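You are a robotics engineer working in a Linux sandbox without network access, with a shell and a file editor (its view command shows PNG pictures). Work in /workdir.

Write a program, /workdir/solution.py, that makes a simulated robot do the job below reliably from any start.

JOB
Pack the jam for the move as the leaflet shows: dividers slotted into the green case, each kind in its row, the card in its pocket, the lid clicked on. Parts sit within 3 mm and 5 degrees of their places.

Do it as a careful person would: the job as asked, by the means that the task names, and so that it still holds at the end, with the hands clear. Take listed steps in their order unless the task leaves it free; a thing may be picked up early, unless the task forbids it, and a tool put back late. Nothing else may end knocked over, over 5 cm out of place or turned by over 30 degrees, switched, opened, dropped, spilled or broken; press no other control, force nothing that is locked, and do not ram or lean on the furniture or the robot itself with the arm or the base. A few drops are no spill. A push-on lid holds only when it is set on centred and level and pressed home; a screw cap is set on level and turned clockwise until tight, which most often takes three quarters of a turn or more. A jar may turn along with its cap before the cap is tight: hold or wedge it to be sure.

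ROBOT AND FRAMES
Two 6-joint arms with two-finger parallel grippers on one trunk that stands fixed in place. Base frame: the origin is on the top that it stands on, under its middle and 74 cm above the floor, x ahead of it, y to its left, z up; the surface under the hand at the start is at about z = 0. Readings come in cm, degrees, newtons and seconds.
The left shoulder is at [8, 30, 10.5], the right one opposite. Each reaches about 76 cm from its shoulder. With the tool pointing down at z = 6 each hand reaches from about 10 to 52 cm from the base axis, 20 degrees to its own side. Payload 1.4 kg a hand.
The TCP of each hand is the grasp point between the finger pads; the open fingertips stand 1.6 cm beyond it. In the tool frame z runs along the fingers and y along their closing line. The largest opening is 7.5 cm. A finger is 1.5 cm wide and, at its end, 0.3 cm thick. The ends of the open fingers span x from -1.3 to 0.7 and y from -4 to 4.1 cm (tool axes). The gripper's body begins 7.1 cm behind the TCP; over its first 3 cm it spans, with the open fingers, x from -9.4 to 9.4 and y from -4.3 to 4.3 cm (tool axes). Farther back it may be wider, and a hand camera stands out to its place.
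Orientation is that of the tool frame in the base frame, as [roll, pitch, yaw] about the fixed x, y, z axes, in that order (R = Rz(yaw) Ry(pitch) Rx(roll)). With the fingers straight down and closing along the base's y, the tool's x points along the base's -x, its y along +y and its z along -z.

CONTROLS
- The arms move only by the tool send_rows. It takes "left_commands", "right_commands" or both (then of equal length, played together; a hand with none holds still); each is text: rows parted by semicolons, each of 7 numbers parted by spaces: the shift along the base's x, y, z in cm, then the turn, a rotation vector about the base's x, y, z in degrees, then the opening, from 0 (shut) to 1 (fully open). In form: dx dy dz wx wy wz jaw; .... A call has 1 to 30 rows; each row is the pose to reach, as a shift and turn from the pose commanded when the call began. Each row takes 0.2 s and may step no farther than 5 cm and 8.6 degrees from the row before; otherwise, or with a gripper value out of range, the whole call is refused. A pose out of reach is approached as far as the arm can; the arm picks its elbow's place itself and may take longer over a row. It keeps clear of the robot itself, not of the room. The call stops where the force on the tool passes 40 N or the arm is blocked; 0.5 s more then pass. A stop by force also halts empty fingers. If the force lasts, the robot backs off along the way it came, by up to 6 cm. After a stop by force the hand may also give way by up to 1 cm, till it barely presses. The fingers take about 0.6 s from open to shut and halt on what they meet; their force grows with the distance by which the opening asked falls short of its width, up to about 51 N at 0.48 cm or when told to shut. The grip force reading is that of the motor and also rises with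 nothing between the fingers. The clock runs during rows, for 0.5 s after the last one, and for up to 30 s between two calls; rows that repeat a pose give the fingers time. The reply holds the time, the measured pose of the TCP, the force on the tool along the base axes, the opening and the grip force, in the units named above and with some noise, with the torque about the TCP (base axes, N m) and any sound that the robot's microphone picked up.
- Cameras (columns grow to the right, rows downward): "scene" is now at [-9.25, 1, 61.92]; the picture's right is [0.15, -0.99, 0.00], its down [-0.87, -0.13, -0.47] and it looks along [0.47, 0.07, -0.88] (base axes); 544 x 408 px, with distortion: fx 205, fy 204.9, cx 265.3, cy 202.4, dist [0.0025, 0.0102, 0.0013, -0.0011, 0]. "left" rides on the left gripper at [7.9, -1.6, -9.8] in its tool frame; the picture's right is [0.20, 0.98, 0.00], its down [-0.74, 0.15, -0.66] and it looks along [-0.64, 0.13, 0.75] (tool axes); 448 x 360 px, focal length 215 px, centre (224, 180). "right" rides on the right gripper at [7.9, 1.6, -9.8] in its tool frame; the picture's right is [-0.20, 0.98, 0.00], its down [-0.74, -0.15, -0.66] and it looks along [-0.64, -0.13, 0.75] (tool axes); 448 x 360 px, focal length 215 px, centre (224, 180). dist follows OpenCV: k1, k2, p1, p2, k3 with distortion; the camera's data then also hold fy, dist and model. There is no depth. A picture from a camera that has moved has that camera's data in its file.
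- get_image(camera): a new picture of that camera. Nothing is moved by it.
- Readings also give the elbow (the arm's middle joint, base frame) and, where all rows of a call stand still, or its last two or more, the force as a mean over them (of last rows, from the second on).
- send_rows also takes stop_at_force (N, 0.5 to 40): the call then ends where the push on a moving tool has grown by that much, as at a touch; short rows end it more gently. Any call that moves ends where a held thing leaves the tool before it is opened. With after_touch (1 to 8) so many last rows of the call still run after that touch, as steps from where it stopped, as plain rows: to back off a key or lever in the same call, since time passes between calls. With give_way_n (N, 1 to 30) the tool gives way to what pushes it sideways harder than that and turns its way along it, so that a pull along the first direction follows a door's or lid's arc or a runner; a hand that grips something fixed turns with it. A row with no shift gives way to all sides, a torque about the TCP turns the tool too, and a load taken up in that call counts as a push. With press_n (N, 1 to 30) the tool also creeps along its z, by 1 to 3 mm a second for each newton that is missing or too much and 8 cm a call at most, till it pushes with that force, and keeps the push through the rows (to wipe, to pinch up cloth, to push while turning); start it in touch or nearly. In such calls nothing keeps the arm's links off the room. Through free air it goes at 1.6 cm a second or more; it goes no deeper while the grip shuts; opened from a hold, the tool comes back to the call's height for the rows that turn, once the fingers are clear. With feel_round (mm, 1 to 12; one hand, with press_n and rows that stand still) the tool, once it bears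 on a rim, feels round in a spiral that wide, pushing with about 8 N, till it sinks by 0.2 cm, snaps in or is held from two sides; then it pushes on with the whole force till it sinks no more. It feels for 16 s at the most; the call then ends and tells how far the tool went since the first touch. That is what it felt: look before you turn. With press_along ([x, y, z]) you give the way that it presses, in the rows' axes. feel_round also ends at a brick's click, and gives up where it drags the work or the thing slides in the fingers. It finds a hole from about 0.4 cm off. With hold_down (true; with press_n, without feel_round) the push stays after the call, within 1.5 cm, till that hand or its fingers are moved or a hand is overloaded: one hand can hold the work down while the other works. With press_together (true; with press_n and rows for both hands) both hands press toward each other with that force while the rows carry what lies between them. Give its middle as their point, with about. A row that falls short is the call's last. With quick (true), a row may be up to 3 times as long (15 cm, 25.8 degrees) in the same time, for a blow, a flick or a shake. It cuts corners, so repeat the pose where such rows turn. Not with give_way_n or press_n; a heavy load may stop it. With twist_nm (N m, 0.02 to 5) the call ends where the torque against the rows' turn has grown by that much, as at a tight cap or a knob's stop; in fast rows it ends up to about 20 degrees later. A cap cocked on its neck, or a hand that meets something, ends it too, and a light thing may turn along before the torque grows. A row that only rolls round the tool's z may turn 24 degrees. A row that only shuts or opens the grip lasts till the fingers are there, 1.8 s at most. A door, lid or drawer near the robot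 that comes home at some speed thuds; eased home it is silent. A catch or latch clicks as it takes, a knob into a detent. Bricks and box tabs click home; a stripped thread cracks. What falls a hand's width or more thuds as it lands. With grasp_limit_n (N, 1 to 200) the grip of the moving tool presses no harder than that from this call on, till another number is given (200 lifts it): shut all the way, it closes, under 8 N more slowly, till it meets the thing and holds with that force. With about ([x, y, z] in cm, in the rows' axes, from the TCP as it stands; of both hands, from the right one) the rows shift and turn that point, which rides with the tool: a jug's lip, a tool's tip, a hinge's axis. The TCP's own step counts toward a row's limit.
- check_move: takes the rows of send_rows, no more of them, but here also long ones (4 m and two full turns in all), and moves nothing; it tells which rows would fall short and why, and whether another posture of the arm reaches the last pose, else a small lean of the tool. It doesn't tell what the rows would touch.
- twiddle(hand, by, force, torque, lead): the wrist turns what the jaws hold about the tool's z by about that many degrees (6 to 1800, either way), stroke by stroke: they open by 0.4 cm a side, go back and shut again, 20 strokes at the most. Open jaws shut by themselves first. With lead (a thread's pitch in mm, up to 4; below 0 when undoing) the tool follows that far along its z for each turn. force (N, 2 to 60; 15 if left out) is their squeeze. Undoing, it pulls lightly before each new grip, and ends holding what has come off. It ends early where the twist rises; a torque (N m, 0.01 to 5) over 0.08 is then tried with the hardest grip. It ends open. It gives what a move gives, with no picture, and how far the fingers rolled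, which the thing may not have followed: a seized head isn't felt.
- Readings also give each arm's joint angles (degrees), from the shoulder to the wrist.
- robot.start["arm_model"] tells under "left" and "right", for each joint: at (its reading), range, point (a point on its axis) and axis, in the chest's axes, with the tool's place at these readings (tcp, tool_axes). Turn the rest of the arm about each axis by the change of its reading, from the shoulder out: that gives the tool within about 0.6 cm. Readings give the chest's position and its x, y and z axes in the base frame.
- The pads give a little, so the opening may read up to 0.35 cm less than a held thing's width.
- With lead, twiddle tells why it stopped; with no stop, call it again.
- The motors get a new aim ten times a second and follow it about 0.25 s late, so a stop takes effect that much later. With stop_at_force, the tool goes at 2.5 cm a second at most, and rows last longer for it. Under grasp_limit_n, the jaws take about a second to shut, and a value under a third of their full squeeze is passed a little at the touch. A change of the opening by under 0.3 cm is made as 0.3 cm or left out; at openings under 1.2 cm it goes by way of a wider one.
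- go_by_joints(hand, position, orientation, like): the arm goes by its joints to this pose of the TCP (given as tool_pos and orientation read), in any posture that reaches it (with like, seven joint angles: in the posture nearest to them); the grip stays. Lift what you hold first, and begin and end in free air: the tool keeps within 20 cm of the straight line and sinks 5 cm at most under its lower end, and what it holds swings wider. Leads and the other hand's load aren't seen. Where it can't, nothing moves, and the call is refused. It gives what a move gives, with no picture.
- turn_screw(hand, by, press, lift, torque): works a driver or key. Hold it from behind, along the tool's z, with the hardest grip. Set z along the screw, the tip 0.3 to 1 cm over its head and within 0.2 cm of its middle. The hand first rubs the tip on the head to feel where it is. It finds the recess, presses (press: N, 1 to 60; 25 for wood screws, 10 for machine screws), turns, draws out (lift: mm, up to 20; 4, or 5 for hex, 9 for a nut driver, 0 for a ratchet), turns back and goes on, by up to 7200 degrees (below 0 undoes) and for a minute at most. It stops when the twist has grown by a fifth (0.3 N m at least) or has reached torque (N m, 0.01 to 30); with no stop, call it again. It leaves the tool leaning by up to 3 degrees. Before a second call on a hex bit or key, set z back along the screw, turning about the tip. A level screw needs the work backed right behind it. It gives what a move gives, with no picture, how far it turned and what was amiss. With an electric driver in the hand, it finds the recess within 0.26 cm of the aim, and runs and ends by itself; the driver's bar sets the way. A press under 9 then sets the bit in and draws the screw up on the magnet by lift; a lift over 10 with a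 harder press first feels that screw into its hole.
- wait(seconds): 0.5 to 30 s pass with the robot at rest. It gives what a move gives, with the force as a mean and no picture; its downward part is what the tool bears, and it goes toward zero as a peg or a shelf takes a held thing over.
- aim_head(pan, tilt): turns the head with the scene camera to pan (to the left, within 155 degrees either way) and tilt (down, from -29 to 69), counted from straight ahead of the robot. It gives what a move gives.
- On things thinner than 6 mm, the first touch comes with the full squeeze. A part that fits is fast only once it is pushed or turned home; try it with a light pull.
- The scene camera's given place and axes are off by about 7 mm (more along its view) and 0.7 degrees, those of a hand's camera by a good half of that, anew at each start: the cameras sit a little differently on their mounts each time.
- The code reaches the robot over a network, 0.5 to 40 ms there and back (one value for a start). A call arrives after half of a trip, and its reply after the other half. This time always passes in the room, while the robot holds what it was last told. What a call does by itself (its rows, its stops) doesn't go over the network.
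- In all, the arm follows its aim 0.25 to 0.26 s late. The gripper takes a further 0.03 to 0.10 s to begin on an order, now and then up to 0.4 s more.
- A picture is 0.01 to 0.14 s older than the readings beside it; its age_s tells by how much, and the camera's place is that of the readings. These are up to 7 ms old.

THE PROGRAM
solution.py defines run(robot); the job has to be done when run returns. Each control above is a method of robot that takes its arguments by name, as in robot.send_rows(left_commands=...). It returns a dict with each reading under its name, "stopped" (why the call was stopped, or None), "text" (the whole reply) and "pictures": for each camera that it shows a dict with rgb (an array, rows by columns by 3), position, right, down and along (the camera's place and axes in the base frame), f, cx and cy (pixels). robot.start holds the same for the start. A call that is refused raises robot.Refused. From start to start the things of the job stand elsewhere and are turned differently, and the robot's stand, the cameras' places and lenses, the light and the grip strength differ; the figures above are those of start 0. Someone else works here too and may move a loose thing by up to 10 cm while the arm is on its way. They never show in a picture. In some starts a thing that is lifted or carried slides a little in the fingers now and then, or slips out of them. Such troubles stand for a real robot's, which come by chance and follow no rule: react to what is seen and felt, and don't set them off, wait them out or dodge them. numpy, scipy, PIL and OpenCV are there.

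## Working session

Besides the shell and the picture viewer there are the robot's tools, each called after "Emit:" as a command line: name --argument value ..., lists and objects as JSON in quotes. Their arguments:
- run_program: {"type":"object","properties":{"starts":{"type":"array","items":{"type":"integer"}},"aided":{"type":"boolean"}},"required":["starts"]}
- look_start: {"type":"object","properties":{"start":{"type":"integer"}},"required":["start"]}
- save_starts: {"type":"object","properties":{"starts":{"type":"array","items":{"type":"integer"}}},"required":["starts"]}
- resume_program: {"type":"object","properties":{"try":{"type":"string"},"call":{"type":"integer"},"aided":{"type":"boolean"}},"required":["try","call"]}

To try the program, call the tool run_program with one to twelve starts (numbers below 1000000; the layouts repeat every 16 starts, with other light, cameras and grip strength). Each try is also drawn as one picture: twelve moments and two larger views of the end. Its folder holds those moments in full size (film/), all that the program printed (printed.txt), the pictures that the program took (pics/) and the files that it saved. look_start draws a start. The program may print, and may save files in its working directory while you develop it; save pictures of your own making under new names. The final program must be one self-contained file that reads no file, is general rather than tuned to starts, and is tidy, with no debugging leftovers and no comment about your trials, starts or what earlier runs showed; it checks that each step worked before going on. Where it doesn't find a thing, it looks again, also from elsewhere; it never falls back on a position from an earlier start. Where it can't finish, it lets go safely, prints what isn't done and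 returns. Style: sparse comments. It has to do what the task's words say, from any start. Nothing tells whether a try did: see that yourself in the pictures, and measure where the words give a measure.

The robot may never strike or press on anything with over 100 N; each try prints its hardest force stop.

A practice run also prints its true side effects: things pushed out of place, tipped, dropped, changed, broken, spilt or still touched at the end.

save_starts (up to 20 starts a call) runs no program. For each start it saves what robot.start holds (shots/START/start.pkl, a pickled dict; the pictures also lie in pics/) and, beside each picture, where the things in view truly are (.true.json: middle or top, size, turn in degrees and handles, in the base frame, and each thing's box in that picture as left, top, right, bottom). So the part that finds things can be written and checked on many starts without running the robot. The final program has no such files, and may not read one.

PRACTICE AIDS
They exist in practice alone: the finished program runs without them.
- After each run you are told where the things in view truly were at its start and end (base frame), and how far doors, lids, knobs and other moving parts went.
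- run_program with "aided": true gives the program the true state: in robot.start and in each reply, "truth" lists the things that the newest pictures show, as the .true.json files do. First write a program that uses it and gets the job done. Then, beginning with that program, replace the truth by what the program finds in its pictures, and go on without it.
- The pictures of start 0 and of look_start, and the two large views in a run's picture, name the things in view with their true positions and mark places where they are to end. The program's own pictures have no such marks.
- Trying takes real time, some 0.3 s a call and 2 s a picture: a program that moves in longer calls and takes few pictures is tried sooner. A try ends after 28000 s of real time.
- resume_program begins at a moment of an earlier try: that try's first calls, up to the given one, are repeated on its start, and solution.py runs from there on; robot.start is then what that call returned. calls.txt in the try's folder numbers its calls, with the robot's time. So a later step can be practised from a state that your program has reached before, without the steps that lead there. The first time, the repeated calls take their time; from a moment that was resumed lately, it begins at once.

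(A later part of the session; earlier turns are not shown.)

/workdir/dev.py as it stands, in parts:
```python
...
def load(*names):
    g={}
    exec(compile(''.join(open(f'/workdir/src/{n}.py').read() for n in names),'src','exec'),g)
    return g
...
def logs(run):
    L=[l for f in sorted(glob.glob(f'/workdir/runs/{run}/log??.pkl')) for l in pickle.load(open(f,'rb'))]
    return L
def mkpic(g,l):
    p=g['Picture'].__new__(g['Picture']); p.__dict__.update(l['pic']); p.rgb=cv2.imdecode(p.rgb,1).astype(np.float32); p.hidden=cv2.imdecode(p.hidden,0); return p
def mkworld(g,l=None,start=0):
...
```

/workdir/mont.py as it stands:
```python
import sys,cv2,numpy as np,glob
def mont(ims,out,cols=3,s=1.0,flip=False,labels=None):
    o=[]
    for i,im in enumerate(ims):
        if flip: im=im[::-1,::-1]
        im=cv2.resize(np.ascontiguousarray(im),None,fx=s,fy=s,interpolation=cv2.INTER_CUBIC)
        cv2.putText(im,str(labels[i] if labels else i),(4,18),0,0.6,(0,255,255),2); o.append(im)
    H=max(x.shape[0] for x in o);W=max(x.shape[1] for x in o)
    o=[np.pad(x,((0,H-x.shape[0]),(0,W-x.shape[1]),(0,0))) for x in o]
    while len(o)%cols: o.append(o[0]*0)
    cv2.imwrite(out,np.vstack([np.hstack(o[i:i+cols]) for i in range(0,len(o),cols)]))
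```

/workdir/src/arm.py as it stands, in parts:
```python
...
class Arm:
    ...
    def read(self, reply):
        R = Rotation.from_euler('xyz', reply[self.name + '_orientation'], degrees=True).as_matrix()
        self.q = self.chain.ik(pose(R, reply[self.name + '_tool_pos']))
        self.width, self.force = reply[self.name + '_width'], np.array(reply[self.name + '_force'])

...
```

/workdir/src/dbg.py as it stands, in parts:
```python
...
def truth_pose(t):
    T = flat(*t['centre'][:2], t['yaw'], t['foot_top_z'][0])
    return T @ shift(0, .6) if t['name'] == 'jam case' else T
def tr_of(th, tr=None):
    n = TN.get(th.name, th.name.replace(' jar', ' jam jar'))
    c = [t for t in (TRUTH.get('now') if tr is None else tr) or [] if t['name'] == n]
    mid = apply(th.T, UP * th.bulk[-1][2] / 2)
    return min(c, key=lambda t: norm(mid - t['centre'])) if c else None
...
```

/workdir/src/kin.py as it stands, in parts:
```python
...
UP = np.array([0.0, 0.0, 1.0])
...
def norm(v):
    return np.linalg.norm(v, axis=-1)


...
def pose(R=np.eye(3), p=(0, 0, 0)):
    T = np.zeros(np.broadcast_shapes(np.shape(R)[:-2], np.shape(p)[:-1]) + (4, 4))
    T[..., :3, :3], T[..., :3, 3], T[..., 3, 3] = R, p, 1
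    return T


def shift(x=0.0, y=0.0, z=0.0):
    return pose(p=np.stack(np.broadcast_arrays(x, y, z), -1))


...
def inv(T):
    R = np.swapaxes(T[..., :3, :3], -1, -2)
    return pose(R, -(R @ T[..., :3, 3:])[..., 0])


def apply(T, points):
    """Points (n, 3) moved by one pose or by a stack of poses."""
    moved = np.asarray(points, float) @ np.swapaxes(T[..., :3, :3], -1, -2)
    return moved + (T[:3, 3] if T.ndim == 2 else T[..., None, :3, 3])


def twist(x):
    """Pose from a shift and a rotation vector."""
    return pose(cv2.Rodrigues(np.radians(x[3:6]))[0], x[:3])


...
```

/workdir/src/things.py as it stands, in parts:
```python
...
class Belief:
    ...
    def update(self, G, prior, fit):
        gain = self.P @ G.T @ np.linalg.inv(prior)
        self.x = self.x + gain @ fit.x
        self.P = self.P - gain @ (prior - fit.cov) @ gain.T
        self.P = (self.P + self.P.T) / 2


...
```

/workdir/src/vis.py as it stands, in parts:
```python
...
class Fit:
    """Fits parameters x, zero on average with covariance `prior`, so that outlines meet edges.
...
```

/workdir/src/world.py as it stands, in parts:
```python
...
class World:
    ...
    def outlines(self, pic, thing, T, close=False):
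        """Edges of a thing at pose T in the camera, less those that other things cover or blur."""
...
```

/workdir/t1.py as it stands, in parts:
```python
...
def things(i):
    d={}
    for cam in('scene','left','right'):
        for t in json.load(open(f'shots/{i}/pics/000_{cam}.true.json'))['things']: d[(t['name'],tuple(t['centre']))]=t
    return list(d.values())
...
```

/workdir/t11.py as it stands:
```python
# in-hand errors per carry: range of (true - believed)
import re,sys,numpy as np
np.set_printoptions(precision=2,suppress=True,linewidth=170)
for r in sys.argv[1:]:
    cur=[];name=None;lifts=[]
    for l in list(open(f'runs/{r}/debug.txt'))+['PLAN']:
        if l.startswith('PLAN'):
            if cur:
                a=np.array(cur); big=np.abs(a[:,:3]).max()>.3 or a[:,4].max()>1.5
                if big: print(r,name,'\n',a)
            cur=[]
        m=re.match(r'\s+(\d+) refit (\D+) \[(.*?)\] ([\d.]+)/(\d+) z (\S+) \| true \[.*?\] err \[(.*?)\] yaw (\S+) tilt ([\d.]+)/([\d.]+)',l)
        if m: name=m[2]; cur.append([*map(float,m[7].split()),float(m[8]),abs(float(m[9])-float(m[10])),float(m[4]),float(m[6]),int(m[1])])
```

View /workdir/v/a.png

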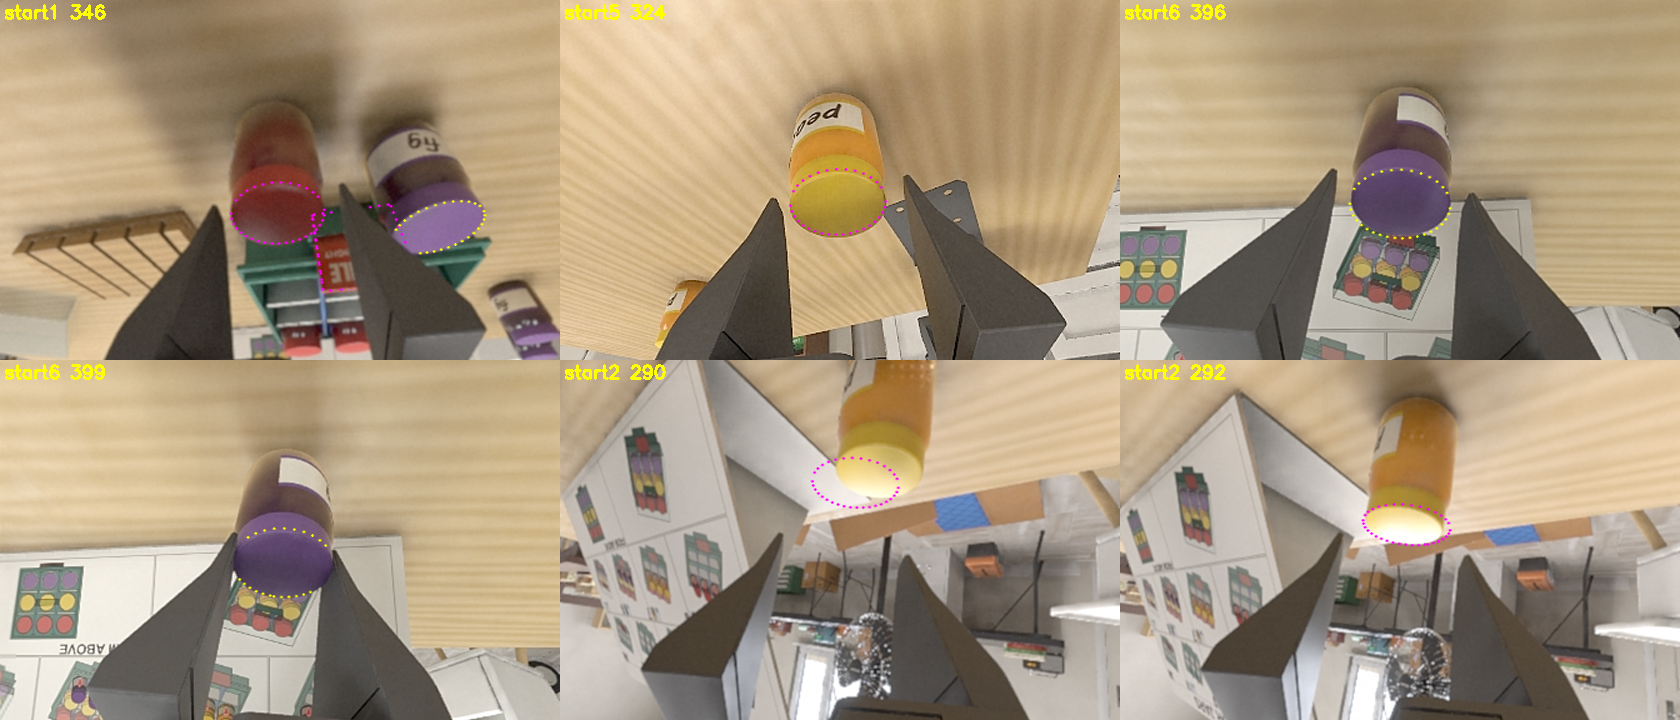

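```bash
cd /workdir; cat > t12.py <<'E'
from dev import *
g=load('kin','vis','things','arm','world','survey','job','dbg'); globals().update(g)
from collections import defaultdict
res=defaultdict(list); res2=defaultdict(list)
for r in sys.argv[1:]:
    prev=None
    for l in logs(r):
        if l['tag']=='scene': continue
        w=mkworld(g,l); a=[a for a in w.arms if a.name==l['tag']][0]; th=a.held; after=False
        if not th and prev is not None: th=w.things[prev]; after=True
        prev=w.things.index(th) if th and not after else None
        if not th or 'jar' not in th.name or norm(th.xy-w.case.xy)>12 or (not after and th.T[2,3]>2): continue
        p=mkpic(g,l); p.arm=a; c=tr_of(w.case,l['truth']); t=tr_of(th,l['truth'])
        if not c or not t: continue
        C0=inv(p.T)@w.case.T
        f=Fit(p,lambda y,cl:w.outlines(p,w.case,twist(y)@C0,cl),lambda y:twist(y)@C0,np.diag([.06,.06,.06,.3,.3,.3])**2,(6,3,2,2))
        C=twist(f.x)@C0; tc=apply(inv(truth_pose(c)),t['centre'])-UP*3.4
        T=C@pose(p=tc)
        f2=Fit(p,lambda y,cl:w.outlines(p,th,T@shift(*y),cl),lambda y:T@shift(*y),np.diag([.3,.3,.001])**2,(8,4,2,2))
        f3=Fit(p,lambda y,cl:w.outlines(p,th,T@shift(*y),cl),lambda y:T@shift(*y),np.diag([1,1,1])**2,(8,4,2,2))
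        fw=inv(C)[:3,2]*[1,1,0]; fw/=norm(fw); los=apply(T,UP*6.8); los=inv(C)[:3,:3]@los/norm(los)
        res[r,a.name,after].append([f2.x@fw,f2.x@np.cross(UP,fw),f3.x@los,f2.share,f.count]); res2[th.name,after].append(res[r,a.name,after][-1])
for k,v in list(res.items())+sorted(res2.items()): v=np.array(v); print(*k,len(v),v.mean(0),v.std(0)[:3],np.abs(v).max(0)[:3])
E
python t12.py 015_start{1,2,3,4,5,6}; python t11.py 015_start{1,2,3,4,5,6} | python -c "
import sys,re,numpy as np
for b in re.split(r'(?=015_)',sys.stdin.read())[1:]:
    a=np.array([[float(x) for x in re.findall(r'-?[\d.]+',l)] for l in b.split('\n')[1:] if l.strip()])
    if np.abs(np.diff(a[1:,:3],axis=0)).max(initial=0)>.25 or a[:,4].max()>1.5 or np.abs(a[1:,:3]).max(initial=0)>.45: print(b)
" | head -60
```

```text
015_start1 right False 2 [-0.09 -0.04 -0.14  0.89 61.  ] [0.1  0.02 0.04] [0.19 0.05 0.19]
015_start1 right True 2 [-0.09  0.    0.01  0.89 74.  ] [0.04 0.   0.04] [0.12 0.   0.05]
015_start2 right False 3 [ 0.14 -0.05 -0.12  0.87 71.33] [0.06 0.04 0.07] [0.22 0.09 0.18]
015_start2 right True 3 [ 0.06 -0.03  0.15  0.88 96.67] [0.02 0.06 0.07] [0.08 0.08 0.23]
015_start3 left False 8 [ 0.03  0.03 -0.08  0.9  65.5 ] [0.11 0.04 0.13] [0.19 0.1  0.24]
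015_start3 left True 8 [ 0.05 -0.    0.1   0.97 74.88] [0.04 0.05 0.07] [0.13 0.08 0.21]
015_start3 right False 1 [-0.08 -0.1  -0.12  0.86 59.  ] [0. 0. 0.] [0.08 0.1  0.12]
015_start3 right True 1 [-0.04 -0.02  0.13  0.76 76.  ] [0. 0. 0.] [0.04 0.02 0.13]
015_start4 right False 8 [ 0.06 -0.01 -0.09  0.87 60.25] [0.1  0.07 0.15] [0.26 0.18 0.25]
015_start4 right True 8 [-0.    0.02  0.05  0.92 80.  ] [0.06 0.05 0.08] [0.1  0.09 0.22]
015_start5 left False 2 [ 0.06 -0.06  0.18  0.84 60.  ] [0.09 0.02 0.15] [0.16 0.07 0.33]
015_start5 left True 2 [ 0.05 -0.06  0.25  0.91 88.5 ] [0.02 0.01 0.03] [0.07 0.08 0.28]
015_start5 right False 2 [-0.   -0.04 -0.04  0.93 45.  ] [0.09 0.03 0.06] [0.1  0.07 0.1 ]
015_start5 right True 2 [-0.01 -0.02  0.02  0.98 54.5 ] [0.05 0.   0.03] [0.06 0.02 0.05]
015_start6 left False 7 [-0.05 -0.01  0.03  0.85 81.14] [0.06 0.05 0.15] [0.13 0.1  0.25]
015_start6 left True 7 [ 0.    0.02  0.09  0.94 91.71] [0.03 0.04 0.08] [0.05 0.06 0.23]
cherry jar False 17 [ 0.02 -0.01 -0.01  0.88 69.12] [0.11 0.05 0.19] [0.22 0.1  0.33]
cherry jar True 17 [ 0.01  0.    0.11  0.9  84.41] [0.05 0.05 0.1 ] [0.12 0.08 0.28]
fig jar False 6 [ 0.1  -0.02 -0.1   0.79 47.67] [0.11 0.1  0.09] [0.26 0.18 0.24]
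fig jar True 6 [ 0.04 -0.02  0.1   0.91 61.33] [0.06 0.04 0.1 ] [0.13 0.09 0.22]
peach jar False 10 [-0.03 -0.01 -0.08  0.92 71.8 ] [0.08 0.04 0.09] [0.16 0.07 0.24]
peach jar True 10 [ 0.    0.01  0.04  0.98 87.8 ] [0.05 0.04 0.04] [0.08 0.08 0.12]
015_start1 cherry jar 
 [[ -0.03  -0.41  -3.01   0.     0.2    0.11   3.01 349.  ]
 [  5.93  -0.04  -7.9    0.     0.3    0.12   8.3  362.  ]
 [  5.87  -0.05  -7.86   0.     0.2    0.21   8.26 375.  ]]

015_start4 fig jar 
 [[-11.27 -11.13   0.03   0.     0.5    0.64   2.77 440.  ]
 [  0.98  -8.47  -0.69   0.     1.1    0.55   7.69 443.  ]
 [  0.99  -8.41  -0.66   0.     0.5    0.52   0.66 445.  ]]

015_start6 peach jar 
 [[  0.05   0.3    0.     0.     0.2    0.89   3.   285.  ]
 [ -0.04   0.02  -0.07   0.     1.7    0.89   8.07 289.  ]
 [  0.02   0.03   0.02   0.     0.7    0.93   5.68 291.  ]
 [ -0.03   0.02   0.05   0.     0.8    0.93   5.75 295.  ]
 [ -0.02   0.04   0.04   0.     0.9    0.93   0.76 298.  ]]

015_start6 fig jar 
 [[  0.12   0.23   0.12   0.     0.2    0.65   2.78 399.  ]
 [-11.48   0.09  -7.87   0.     0.4    0.02   8.27 402.  ]]
```

```bash
cd /workdir && ls && cat build.sh && wc -l src/*.py
```

```text
__pycache__
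build.sh
debug.txt
dev.py
ed.py
mont.py
old
pics
runs
shots
show.py
solution.py
src
start0
t1.py
t10.py
t11.py
t12.py
t2.py
t3.py
t4.py
t5.py
t6.py
t7.py
t8.py
t9.py
v
#!/bin/bash
cd /workdir/src; cat kin.py vis.py things.py arm.py world.py survey.py job.py $(for n in "$@"; do echo $n.py; done) > ../solution.py; python -m py_compile ../solution.py
  261 src/arm.py
   91 src/dbg.py
   43 src/ex3.py
   30 src/ex4.py
    8 src/ex5.py
   11 src/ex6.py
   19 src/ex7.py
   15 src/ex8.py
  383 src/job.py
  132 src/kin.py
  166 src/survey.py
  112 src/things.py
  259 src/vis.py
  123 src/world.py
 1653 total
```

```bash
cd /workdir && cat src/kin.py src/vis.py
```

```text
"""Packs jam jars into a case: dividers, card, jars by rows, lid. Lengths in cm, angles in degrees."""
import numpy as np
import cv2
from scipy.spatial.transform import Rotation

# ---------------------------------------------------------------- poses

UP = np.array([0.0, 0.0, 1.0])
DOWN = np.diag([-1.0, 1.0, -1.0])


def norm(v):
    return np.linalg.norm(v, axis=-1)


def ramp(x, lo, hi):
    return np.clip((x - lo) / (hi - lo), 0, 1)


def wrap(angle, period=360):
    return (angle + period / 2) % period - period / 2


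def spin(axis, angle):
    """Rotation matrices about a coordinate axis."""
    a = np.radians(angle)
    R = np.zeros(np.shape(a) + (3, 3))
    i, j = (axis + 1) % 3, (axis + 2) % 3
    R[..., axis, axis] = 1
    R[..., i, i] = R[..., j, j] = np.cos(a)
    R[..., j, i] = np.sin(a)
    R[..., i, j] = -np.sin(a)
    return R


def pose(R=np.eye(3), p=(0, 0, 0)):
    T = np.zeros(np.broadcast_shapes(np.shape(R)[:-2], np.shape(p)[:-1]) + (4, 4))
    T[..., :3, :3], T[..., :3, 3], T[..., 3, 3] = R, p, 1
    return T


def shift(x=0.0, y=0.0, z=0.0):
    return pose(p=np.stack(np.broadcast_arrays(x, y, z), -1))


def flat(x, y, yaw=0.0, z=0.0):
    return shift(x, y, z) @ pose(spin(2, yaw))


def inv(T):
    R = np.swapaxes(T[..., :3, :3], -1, -2)
    return pose(R, -(R @ T[..., :3, 3:])[..., 0])


def apply(T, points):
    """Points (n, 3) moved by one pose or by a stack of poses."""
    moved = np.asarray(points, float) @ np.swapaxes(T[..., :3, :3], -1, -2)
    return moved + (T[:3, 3] if T.ndim == 2 else T[..., None, :3, 3])


def twist(x):
    """Pose from a shift and a rotation vector."""
    return pose(cv2.Rodrigues(np.radians(x[3:6]))[0], x[:3])


def gap(A, B):
    """Shift and rotation vector, in base axes, that lead from pose A to pose B."""
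    turn = Rotation.from_matrix(B[..., :3, :3] @ np.swapaxes(A[..., :3, :3], -1, -2))
    return np.concatenate([B[..., :3, 3] - A[..., :3, 3], turn.as_rotvec(degrees=True)], -1)


def moved(T, x):
    """Pose T shifted and turned about its own origin, in base axes."""
    return pose(twist(x)[:3, :3] @ T[..., :3, :3], T[..., :3, 3] + x[:3])


def heading(T):
    return np.degrees(np.arctan2(T[..., 1, 0], T[..., 0, 0]))


def tilt(T):
    return np.degrees(np.arccos(np.clip(T[..., 2, 2], -1, 1)))


# ---------------------------------------------------------------- arm geometry

class Chain:
    """Closed-form kinematics of one arm; both arms use the right arm's signs."""
    SHOULDER, UPPER, FOREARM, WRIST = (2.0, 0, 10.5), 26.4, (24.5, 0, 6.0), 7.4
    TOOL = np.array([4.4, 0, 16.63])
    FLANGE = spin(1, 90)
    JOINTS = [0, 1, 3, 4, 5, 6]

    def __init__(self, model):
        self.base = np.r_[model['point'][0][:2], 0]
        self.side = np.sign(self.base[1])
        signs = np.array([-self.side, 1, 1, 1, -self.side, -self.side])
        limits = (np.array(model['range'])[self.JOINTS].T - [0, 0, 0, 0, 90, 0]) * signs
        self.lo, self.hi = np.sort(limits, axis=0)

    def links(self, q):
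        """Tool poses, and the places of shoulder, elbow and both wrist joints."""
        R = spin(2, q[..., 0])
        pitch = np.cumsum(q[..., 1:4] - [0, 90, 0], -1)
        points = [self.base + R @ self.SHOULDER]
        for i, link in enumerate([(0, 0, self.UPPER), self.FOREARM, (self.WRIST, 0, 0)]):
            points.append(points[-1] + R @ spin(1, pitch[..., i]) @ link)
        R = R @ spin(1, pitch[..., 2]) @ spin(2, -q[..., 4]) @ spin(0, q[..., 5]) @ self.FLANGE
        return pose(R, points[-1] + R @ self.TOOL), np.stack(points, -2)

    def fk(self, q):
        return self.links(q)[0]

    def ik(self, T):
        """Joint angles, whatever their limits; a pose that is too far gives a straight elbow."""
        wrist = T[..., :3, 3] - T[..., :3, :3] @ self.TOOL - self.base
        yaw = np.arctan2(wrist[..., 1], wrist[..., 0])
        M = spin(2, -np.degrees(yaw)) @ T[..., :3, :3] @ self.FLANGE.T
        pitch = np.arctan2(-M[..., 2, 0], M[..., 0, 0])
        r = norm(wrist[..., :2]) - self.WRIST * np.cos(pitch) - self.SHOULDER[0]
        z = wrist[..., 2] + self.WRIST * np.sin(pitch) - self.SHOULDER[2]
        a, b = self.UPPER, norm(self.FOREARM)
        bend = np.arccos(np.clip((r * r + z * z - a * a - b * b) / (2 * a * b), -1, 1))
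        upper = np.arctan2(r, z) - np.arctan2(b * np.sin(bend), a + b * np.cos(bend))
        elbow = bend + np.arctan2(self.FOREARM[2], self.FOREARM[0])
        return np.degrees(np.stack([yaw, upper, elbow, pitch - upper - elbow + np.pi / 2,
                                    -np.arcsin(np.clip(M[..., 1, 0], -1, 1)),
                                    np.arctan2(-M[..., 1, 2], M[..., 1, 1])], -1))

    def margin(self, q):
        """Degrees left to the nearest joint limit or to a nearly straight elbow."""
        return np.minimum(np.minimum(q - self.lo, self.hi - q).min(-1), q[..., 2] - 30)


# ---------------------------------------------------------------- colours

def chroma(c):
    return np.log((c[..., 0] + 6) / (c[..., 1] + 6)), np.log((c[..., 2] + 6) / (c[..., 1] + 6))


def green(c):
    r, b = chroma(c)
    return ramp(-r, -0.04, 0.16) * ramp(b, 0.08, 0.0)


def blue(c):
    r, b = chroma(c)
    return ramp(b - r, 0.0, 0.4) * ramp(-r, -0.06, 0.04) * ramp(b, -0.04, 0.04)


def red(c):
    r, b = chroma(c)
    return ramp(r + 0.5 * b, 0.1, 0.35) * ramp(b, 0.1, 0.02)


def yellow(c):
    r, b = chroma(c)
    return ramp(-r - 0.5 * b, 0.03, 0.18) * ramp(r, -0.1, -0.02) * ramp(-b, 0.28, 0.42)


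def purple(c):
    r, b = chroma(c)
    return ramp(b, 0.0, 0.14) * ramp(r, -0.02, 0.07)


def pale(c):
    r, b = chroma(c)
    return ramp(b, -0.34, -0.12) * ramp(np.abs(r - 0.05), 0.3, 0.15) * ramp(b, 0.15, 0.05)


def hue(c):
    """Any change of this marks an edge."""
    return np.stack(chroma(c) + (0.5 * bright(c),), -1) * 1.5


def bright(c):
    return np.log(c.mean(-1) + 8)


def dark(c):
    return -np.log(c.max(-1) + 25)


# ---------------------------------------------------------------- pictures

class Picture:
    def __init__(self, shot):
        self.rgb = shot['rgb'].astype(np.float32)
        self.f = np.array([shot['f'], shot.get('fy', shot['f'])])
        self.centre = np.array([shot['cx'], shot['cy']]) - 0.5
        self.dist = np.array(shot.get('dist', np.zeros(5)), float)
        axes = Rotation.from_matrix(np.c_[shot['right'], shot['down'], shot['along']])
        self.T = pose(axes.as_matrix(), shot['position'])
        self.size = np.array(self.rgb.shape[1::-1])
        self.hidden = np.zeros(self.rgb.shape[:2], np.uint8)

    def distort(self, xy):
        if not self.dist.any():
            return xy
        k1, k2, p1, p2, k3 = self.dist[:5]
        x, y = xy[..., 0], xy[..., 1]
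        r2 = np.minimum(x * x + y * y, 4)
        g = 1 + r2 * (k1 + r2 * (k2 + r2 * k3))
        return np.stack([x * g + 2 * p1 * x * y + p2 * (r2 + 2 * x * x),
                         y * g + 2 * p2 * x * y + p1 * (r2 + 2 * y * y)], -1)

    def project(self, points):
        """Pixels of points given in the camera's frame."""
        return self.distort(points[..., :2] / np.maximum(points[..., 2:], 0.3)) * self.f + self.centre

    def pixels(self, points):
        return self.project(apply(inv(self.T), points))

    def rays(self, uv):
        xy = want = (uv - self.centre) / self.f
        for _ in range(8 if self.dist.any() else 0):
            xy = xy + want - self.distort(xy)
        return np.concatenate([xy, np.ones(xy.shape[:-1] + (1,))], -1)

    def on_plane(self, uv, z):
        d = self.rays(uv) @ self.T[:3, :3].T
        return self.T[:3, 3] + d * ((z - self.T[2, 3]) / np.minimum(d[..., 2], -1e-3))[..., None]

    def sample(self, uv, image=None):
        image = self.rgb if image is None else image
        grid = uv.reshape(len(uv), -1, 2).astype(np.float32)
        values = cv2.remap(image, grid, None, cv2.INTER_LINEAR, borderMode=cv2.BORDER_REPLICATE)
        return values.reshape(uv.shape[:-1] + image.shape[2:])

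    def shows(self, uv, border=2):
        inside = ((uv >= border) & (uv <= self.size - 1 - border)).all(-1)
        ij = np.clip(np.rint(uv), 0, self.size - 1).astype(int)
        return inside & (self.hidden[ij[..., 1], ij[..., 0]] == 0)

    def hide(self, points, margin):
        """Marks the convex hull of points in the camera's frame as covered."""
        hull = cv2.convexHull(np.rint(np.clip(self.project(points), -5000, 5000)).astype(np.int32))
        cv2.fillConvexPoly(self.hidden, hull, 1)
        cv2.polylines(self.hidden, [hull], True, 1, 2 * margin + 1)

    def edges(self, uv, normal, key, reach):
        """Distance along each normal to where `key` drops, and how clear that drop is."""
        reach = np.ceil(reach)
        s = np.arange(-reach - 4, reach + 4.1, 0.5)
        line = uv[:, None] + s[:, None] * normal[:, None]
        side = normal[:, None, ::-1] * [1, -1]
        profile = sum(self.sample(line + t * side) for t in (-1, 0, 1)) / 3
        value, seen = key(profile), self.shows(line, 0)
        n, i = len(s) - 16, np.arange(len(uv))
        drop = sum(value[:, 8 - k:8 - k + n] - value[:, 8 + k:8 + k + n] for k in (1, 2, 3, 4)) / 4
        drop = norm(drop) if drop.ndim == 3 else drop
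        drop = drop * (seen[:, 4:4 + n] & seen[:, 12:12 + n])
        k = np.argmax(drop * (1 - 0.5 * (s[8:-8] / reach) ** 2), 1)
        # The place itself comes from the slope of the light, which blur does not shift.
        window = (profile[i[:, None], k[:, None] + np.arange(17)] / 255) ** 2.2
        level = np.einsum('nsc,nc->ns', window, window[:, 3:6].mean(1) - window[:, 11:14].mean(1))
        slope = np.maximum(level[:, :-2] - level[:, 2:], 0)
        slope /= slope.max(1, keepdims=True) + 1e-12
        at, x = np.zeros(len(uv)), np.arange(-7, 8) * 0.5
        for _ in range(4):
            w = slope ** 2 * np.exp(-0.5 * ((x - at[:, None]) / 1.2) ** 2) + 1e-9
            at = (w * x).sum(1) / w.sum(1)
        return s[k + 8] + at, drop[i, k] * (np.abs(at) < 2.5)


class Fit:
    """Fits parameters x, zero on average with covariance `prior`, so that outlines meet edges.

    outlines(x, close) lists (key, points, normals); place(x) is the pose of the points in the camera.
    """

    def __init__(self, pic, outlines, place, prior, reaches, x=None):
        L = np.linalg.cholesky(prior)
        self.x = np.zeros(len(L)) if x is None else x
        self.cov, self.share, self.count = prior, 0.0, 0
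        for reach in reaches:
            groups = [g for g in outlines(self.x, reach <= 3) if len(g[1])]
            if not groups:
                self.share, self.count = 0.0, 0
                return
            points, normals = (np.vstack([g[i] for g in groups]) for i in (1, 2))

            def across(x):
                return (pic.project(apply(place(x), points)) * normals).sum(1)

            found = np.hstack([pic.edges(pic.project(apply(place(self.x), p)), n, key, reach)
                               for key, p, n in groups])
            want, trust = across(self.x) + found[0], ramp(found[1], 0.08, 0.3)
            for scale in (1, 0.5, 0.25, 0.2):
                now = across(self.x)
                J = np.stack([across(self.x + d) - now for d in L.T * 1e-3], 1) * 1e3
                miss = want - now
                w = trust / (1 + (miss / max(scale * reach, 0.6)) ** 2) ** 2 / max(0.9, 0.3 * reach) ** 2
                H = J.T @ (w[:, None] * J) + np.eye(len(L))
                self.x = self.x + L @ np.linalg.solve(H, J.T @ (w * miss) - np.linalg.solve(L, self.x))
            good = (trust > 0.3) & (np.abs(want - across(self.x)) < 1.1)
            self.cov, self.share, self.count = L @ np.linalg.inv(H) @ L.T, good.mean(), good.sum()


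# ---------------------------------------------------------------- shapes

def picture_normals(pic, T, points, ways):
    """Pixels of edge points, the edges' normals there, and whether the edges are usable."""
    P = apply(T, points)
    uv = pic.project(P)
    along = pic.project(P + 0.05 * ways @ T[:3, :3].T) - uv
    length = norm(along) + 1e-9
    usable = (P[:, 2] > 2) & pic.shows(uv) & (length * P[:, 2] > 0.005 * pic.f[0])
    return uv, along[:, ::-1] * [1, -1] / length[:, None], usable


class Boxes:
    """A shape of one colour, made of boxes (x0, x1, y0, y1, z0, z1)."""

    def __init__(self, boxes, key, spacing=0.5, usable=None, crease=None, close=None, clear=False, rounding=0.0):
        boxes = np.array(boxes, float) + np.tile([rounding, -rounding], 3)
        self.lo, self.hi, self.key, self.crease = boxes[:, 0::2], boxes[:, 1::2], key, crease
        self.close, self.clear, self.rounding = close or key, clear, rounding
        points, ways = [], []
        for lo, hi in zip(self.lo, self.hi):
            for way in np.eye(3):
                n = int((hi - lo) @ way / spacing) or int(close is not None)
                for u, v in ((0, 0), (0, 1), (1, 0), (1, 1)):
                    corner = u * np.roll(way, 1) + v * np.roll(way, 2)
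                    points.append(lo + (hi - lo) * (corner + np.outer(np.arange(n) + 0.5, way) / max(n, 1)))
                    ways.append(np.tile(way, (n, 1)))
        points, ways = np.vstack(points), np.vstack(ways)
        keep = usable(points) if usable else slice(None)
        self.points, self.ways = points[keep], ways[keep]

    def hits(self, T, rays):
        """Depth and face axis that camera rays meet; T is the shape's pose in the camera."""
        origin, d = inv(T)[:3, 3], rays @ T[:3, :3]
        d = np.where(np.abs(d) < 1e-9, 1e-9, d)[:, None]
        a, b = (self.lo - origin) / d, (self.hi - origin) / d
        near = np.minimum(a, b)
        t = near.max(2)
        t = np.where((t < np.maximum(a, b).min(2)) & (t > 0), t, np.inf)
        i, k = np.arange(len(rays)), t.argmin(1)
        return t[i, k], near[i, k].argmax(1)

    def depth(self, T, rays):
        return self.hits(T, rays)[0]

    def outline(self, pic, T, close):
        """Visible edges as (key, points, picture normals that point out of the key)."""
        uv, n, ok = picture_normals(pic, T, self.points, self.ways)
        z = apply(T, self.points)[:, 2]
        ok[ok] = self.depth(T, pic.rays(uv[ok])) > z[ok] - 0.03
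        points, uv, n, z = self.points[ok], uv[ok], n[ok], z[ok]
        depth, face = map(np.array, zip(*[self.hits(T, pic.rays(uv + s * n)) for s in (-1.6, -0.1, 0.1, 1.6)]))
        hit = np.isfinite(depth)
        groups = [(self.close if close else self.key, hit[1] & ~hit[2] & ~hit[3], hit[2] & ~hit[1] & ~hit[0])]
        if self.crease:
            top = (face == 2) & (np.abs(depth - z) < 0.8)
            wall = hit & (face != 2) & self.crease(points)
            groups.append((bright, top[:2].all(0) & wall[2:].all(0), top[2:].all(0) & wall[:2].all(0)))
        groups = [(key, a | b, np.where(a[:, None], n, -n)) for key, a, b in groups]
        out = np.c_[groups[0][2], -(groups[0][2] * pic.rays(uv)[:, :2]).sum(1)]
        points = points + self.rounding * (out / norm(out)[:, None]) @ T[:3, :3]
        return [(key, points[used], normals[used]) for key, used, normals in groups]


class Round:
    """A jar: cylinders (radius, z0, z1) on one axis, the last of them the cap."""

    def __init__(self, cylinders, key):
        self.radius, self.z0, self.z1 = np.array(cylinders, float).T
        self.key, self.clear = key, False

    def depth(self, T, rays):
        origin, d = inv(T)[:3, 3], rays @ T[:3, :3]
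        a, b = (d[:, :2] ** 2).sum(1)[:, None] + 1e-12, (d[:, :2] @ origin[:2])[:, None]
        room = b * b - a * (origin[:2] @ origin[:2] - self.radius ** 2)
        root = np.sqrt(np.maximum(room, 0))
        ends = [(z - origin[2]) / (d[:, 2:] + 1e-12) for z in (self.z0, self.z1)]
        near = np.maximum((-b - root) / a, np.minimum(*ends))
        far = np.minimum((-b + root) / a, np.maximum(*ends))
        return np.where((room > 0) & (near < far) & (near > 0), near, np.inf).min(1)

    def outline(self, pic, T, close):
        eye = inv(T)[:3, 3]
        out = spin(2, np.arange(0, 360, 5))[:, :, 0]
        far = out @ eye < self.radius[-1]
        centre = UP * (self.z1[-1] - 0.05)
        points = centre + out * 2.23
        uv, n, ok = picture_normals(pic, T, points, np.cross(UP, out))
        n *= np.sign((n * (uv - pic.project(apply(T, centre)))).sum(1))[:, None]
        wall = ((pic.project(apply(T, points - UP * 1.1)) - uv) * n).sum(1)
        ok &= far | (close & (wall > 4.5))
        return [(hue if close else self.key, points[ok], n[ok])]
```

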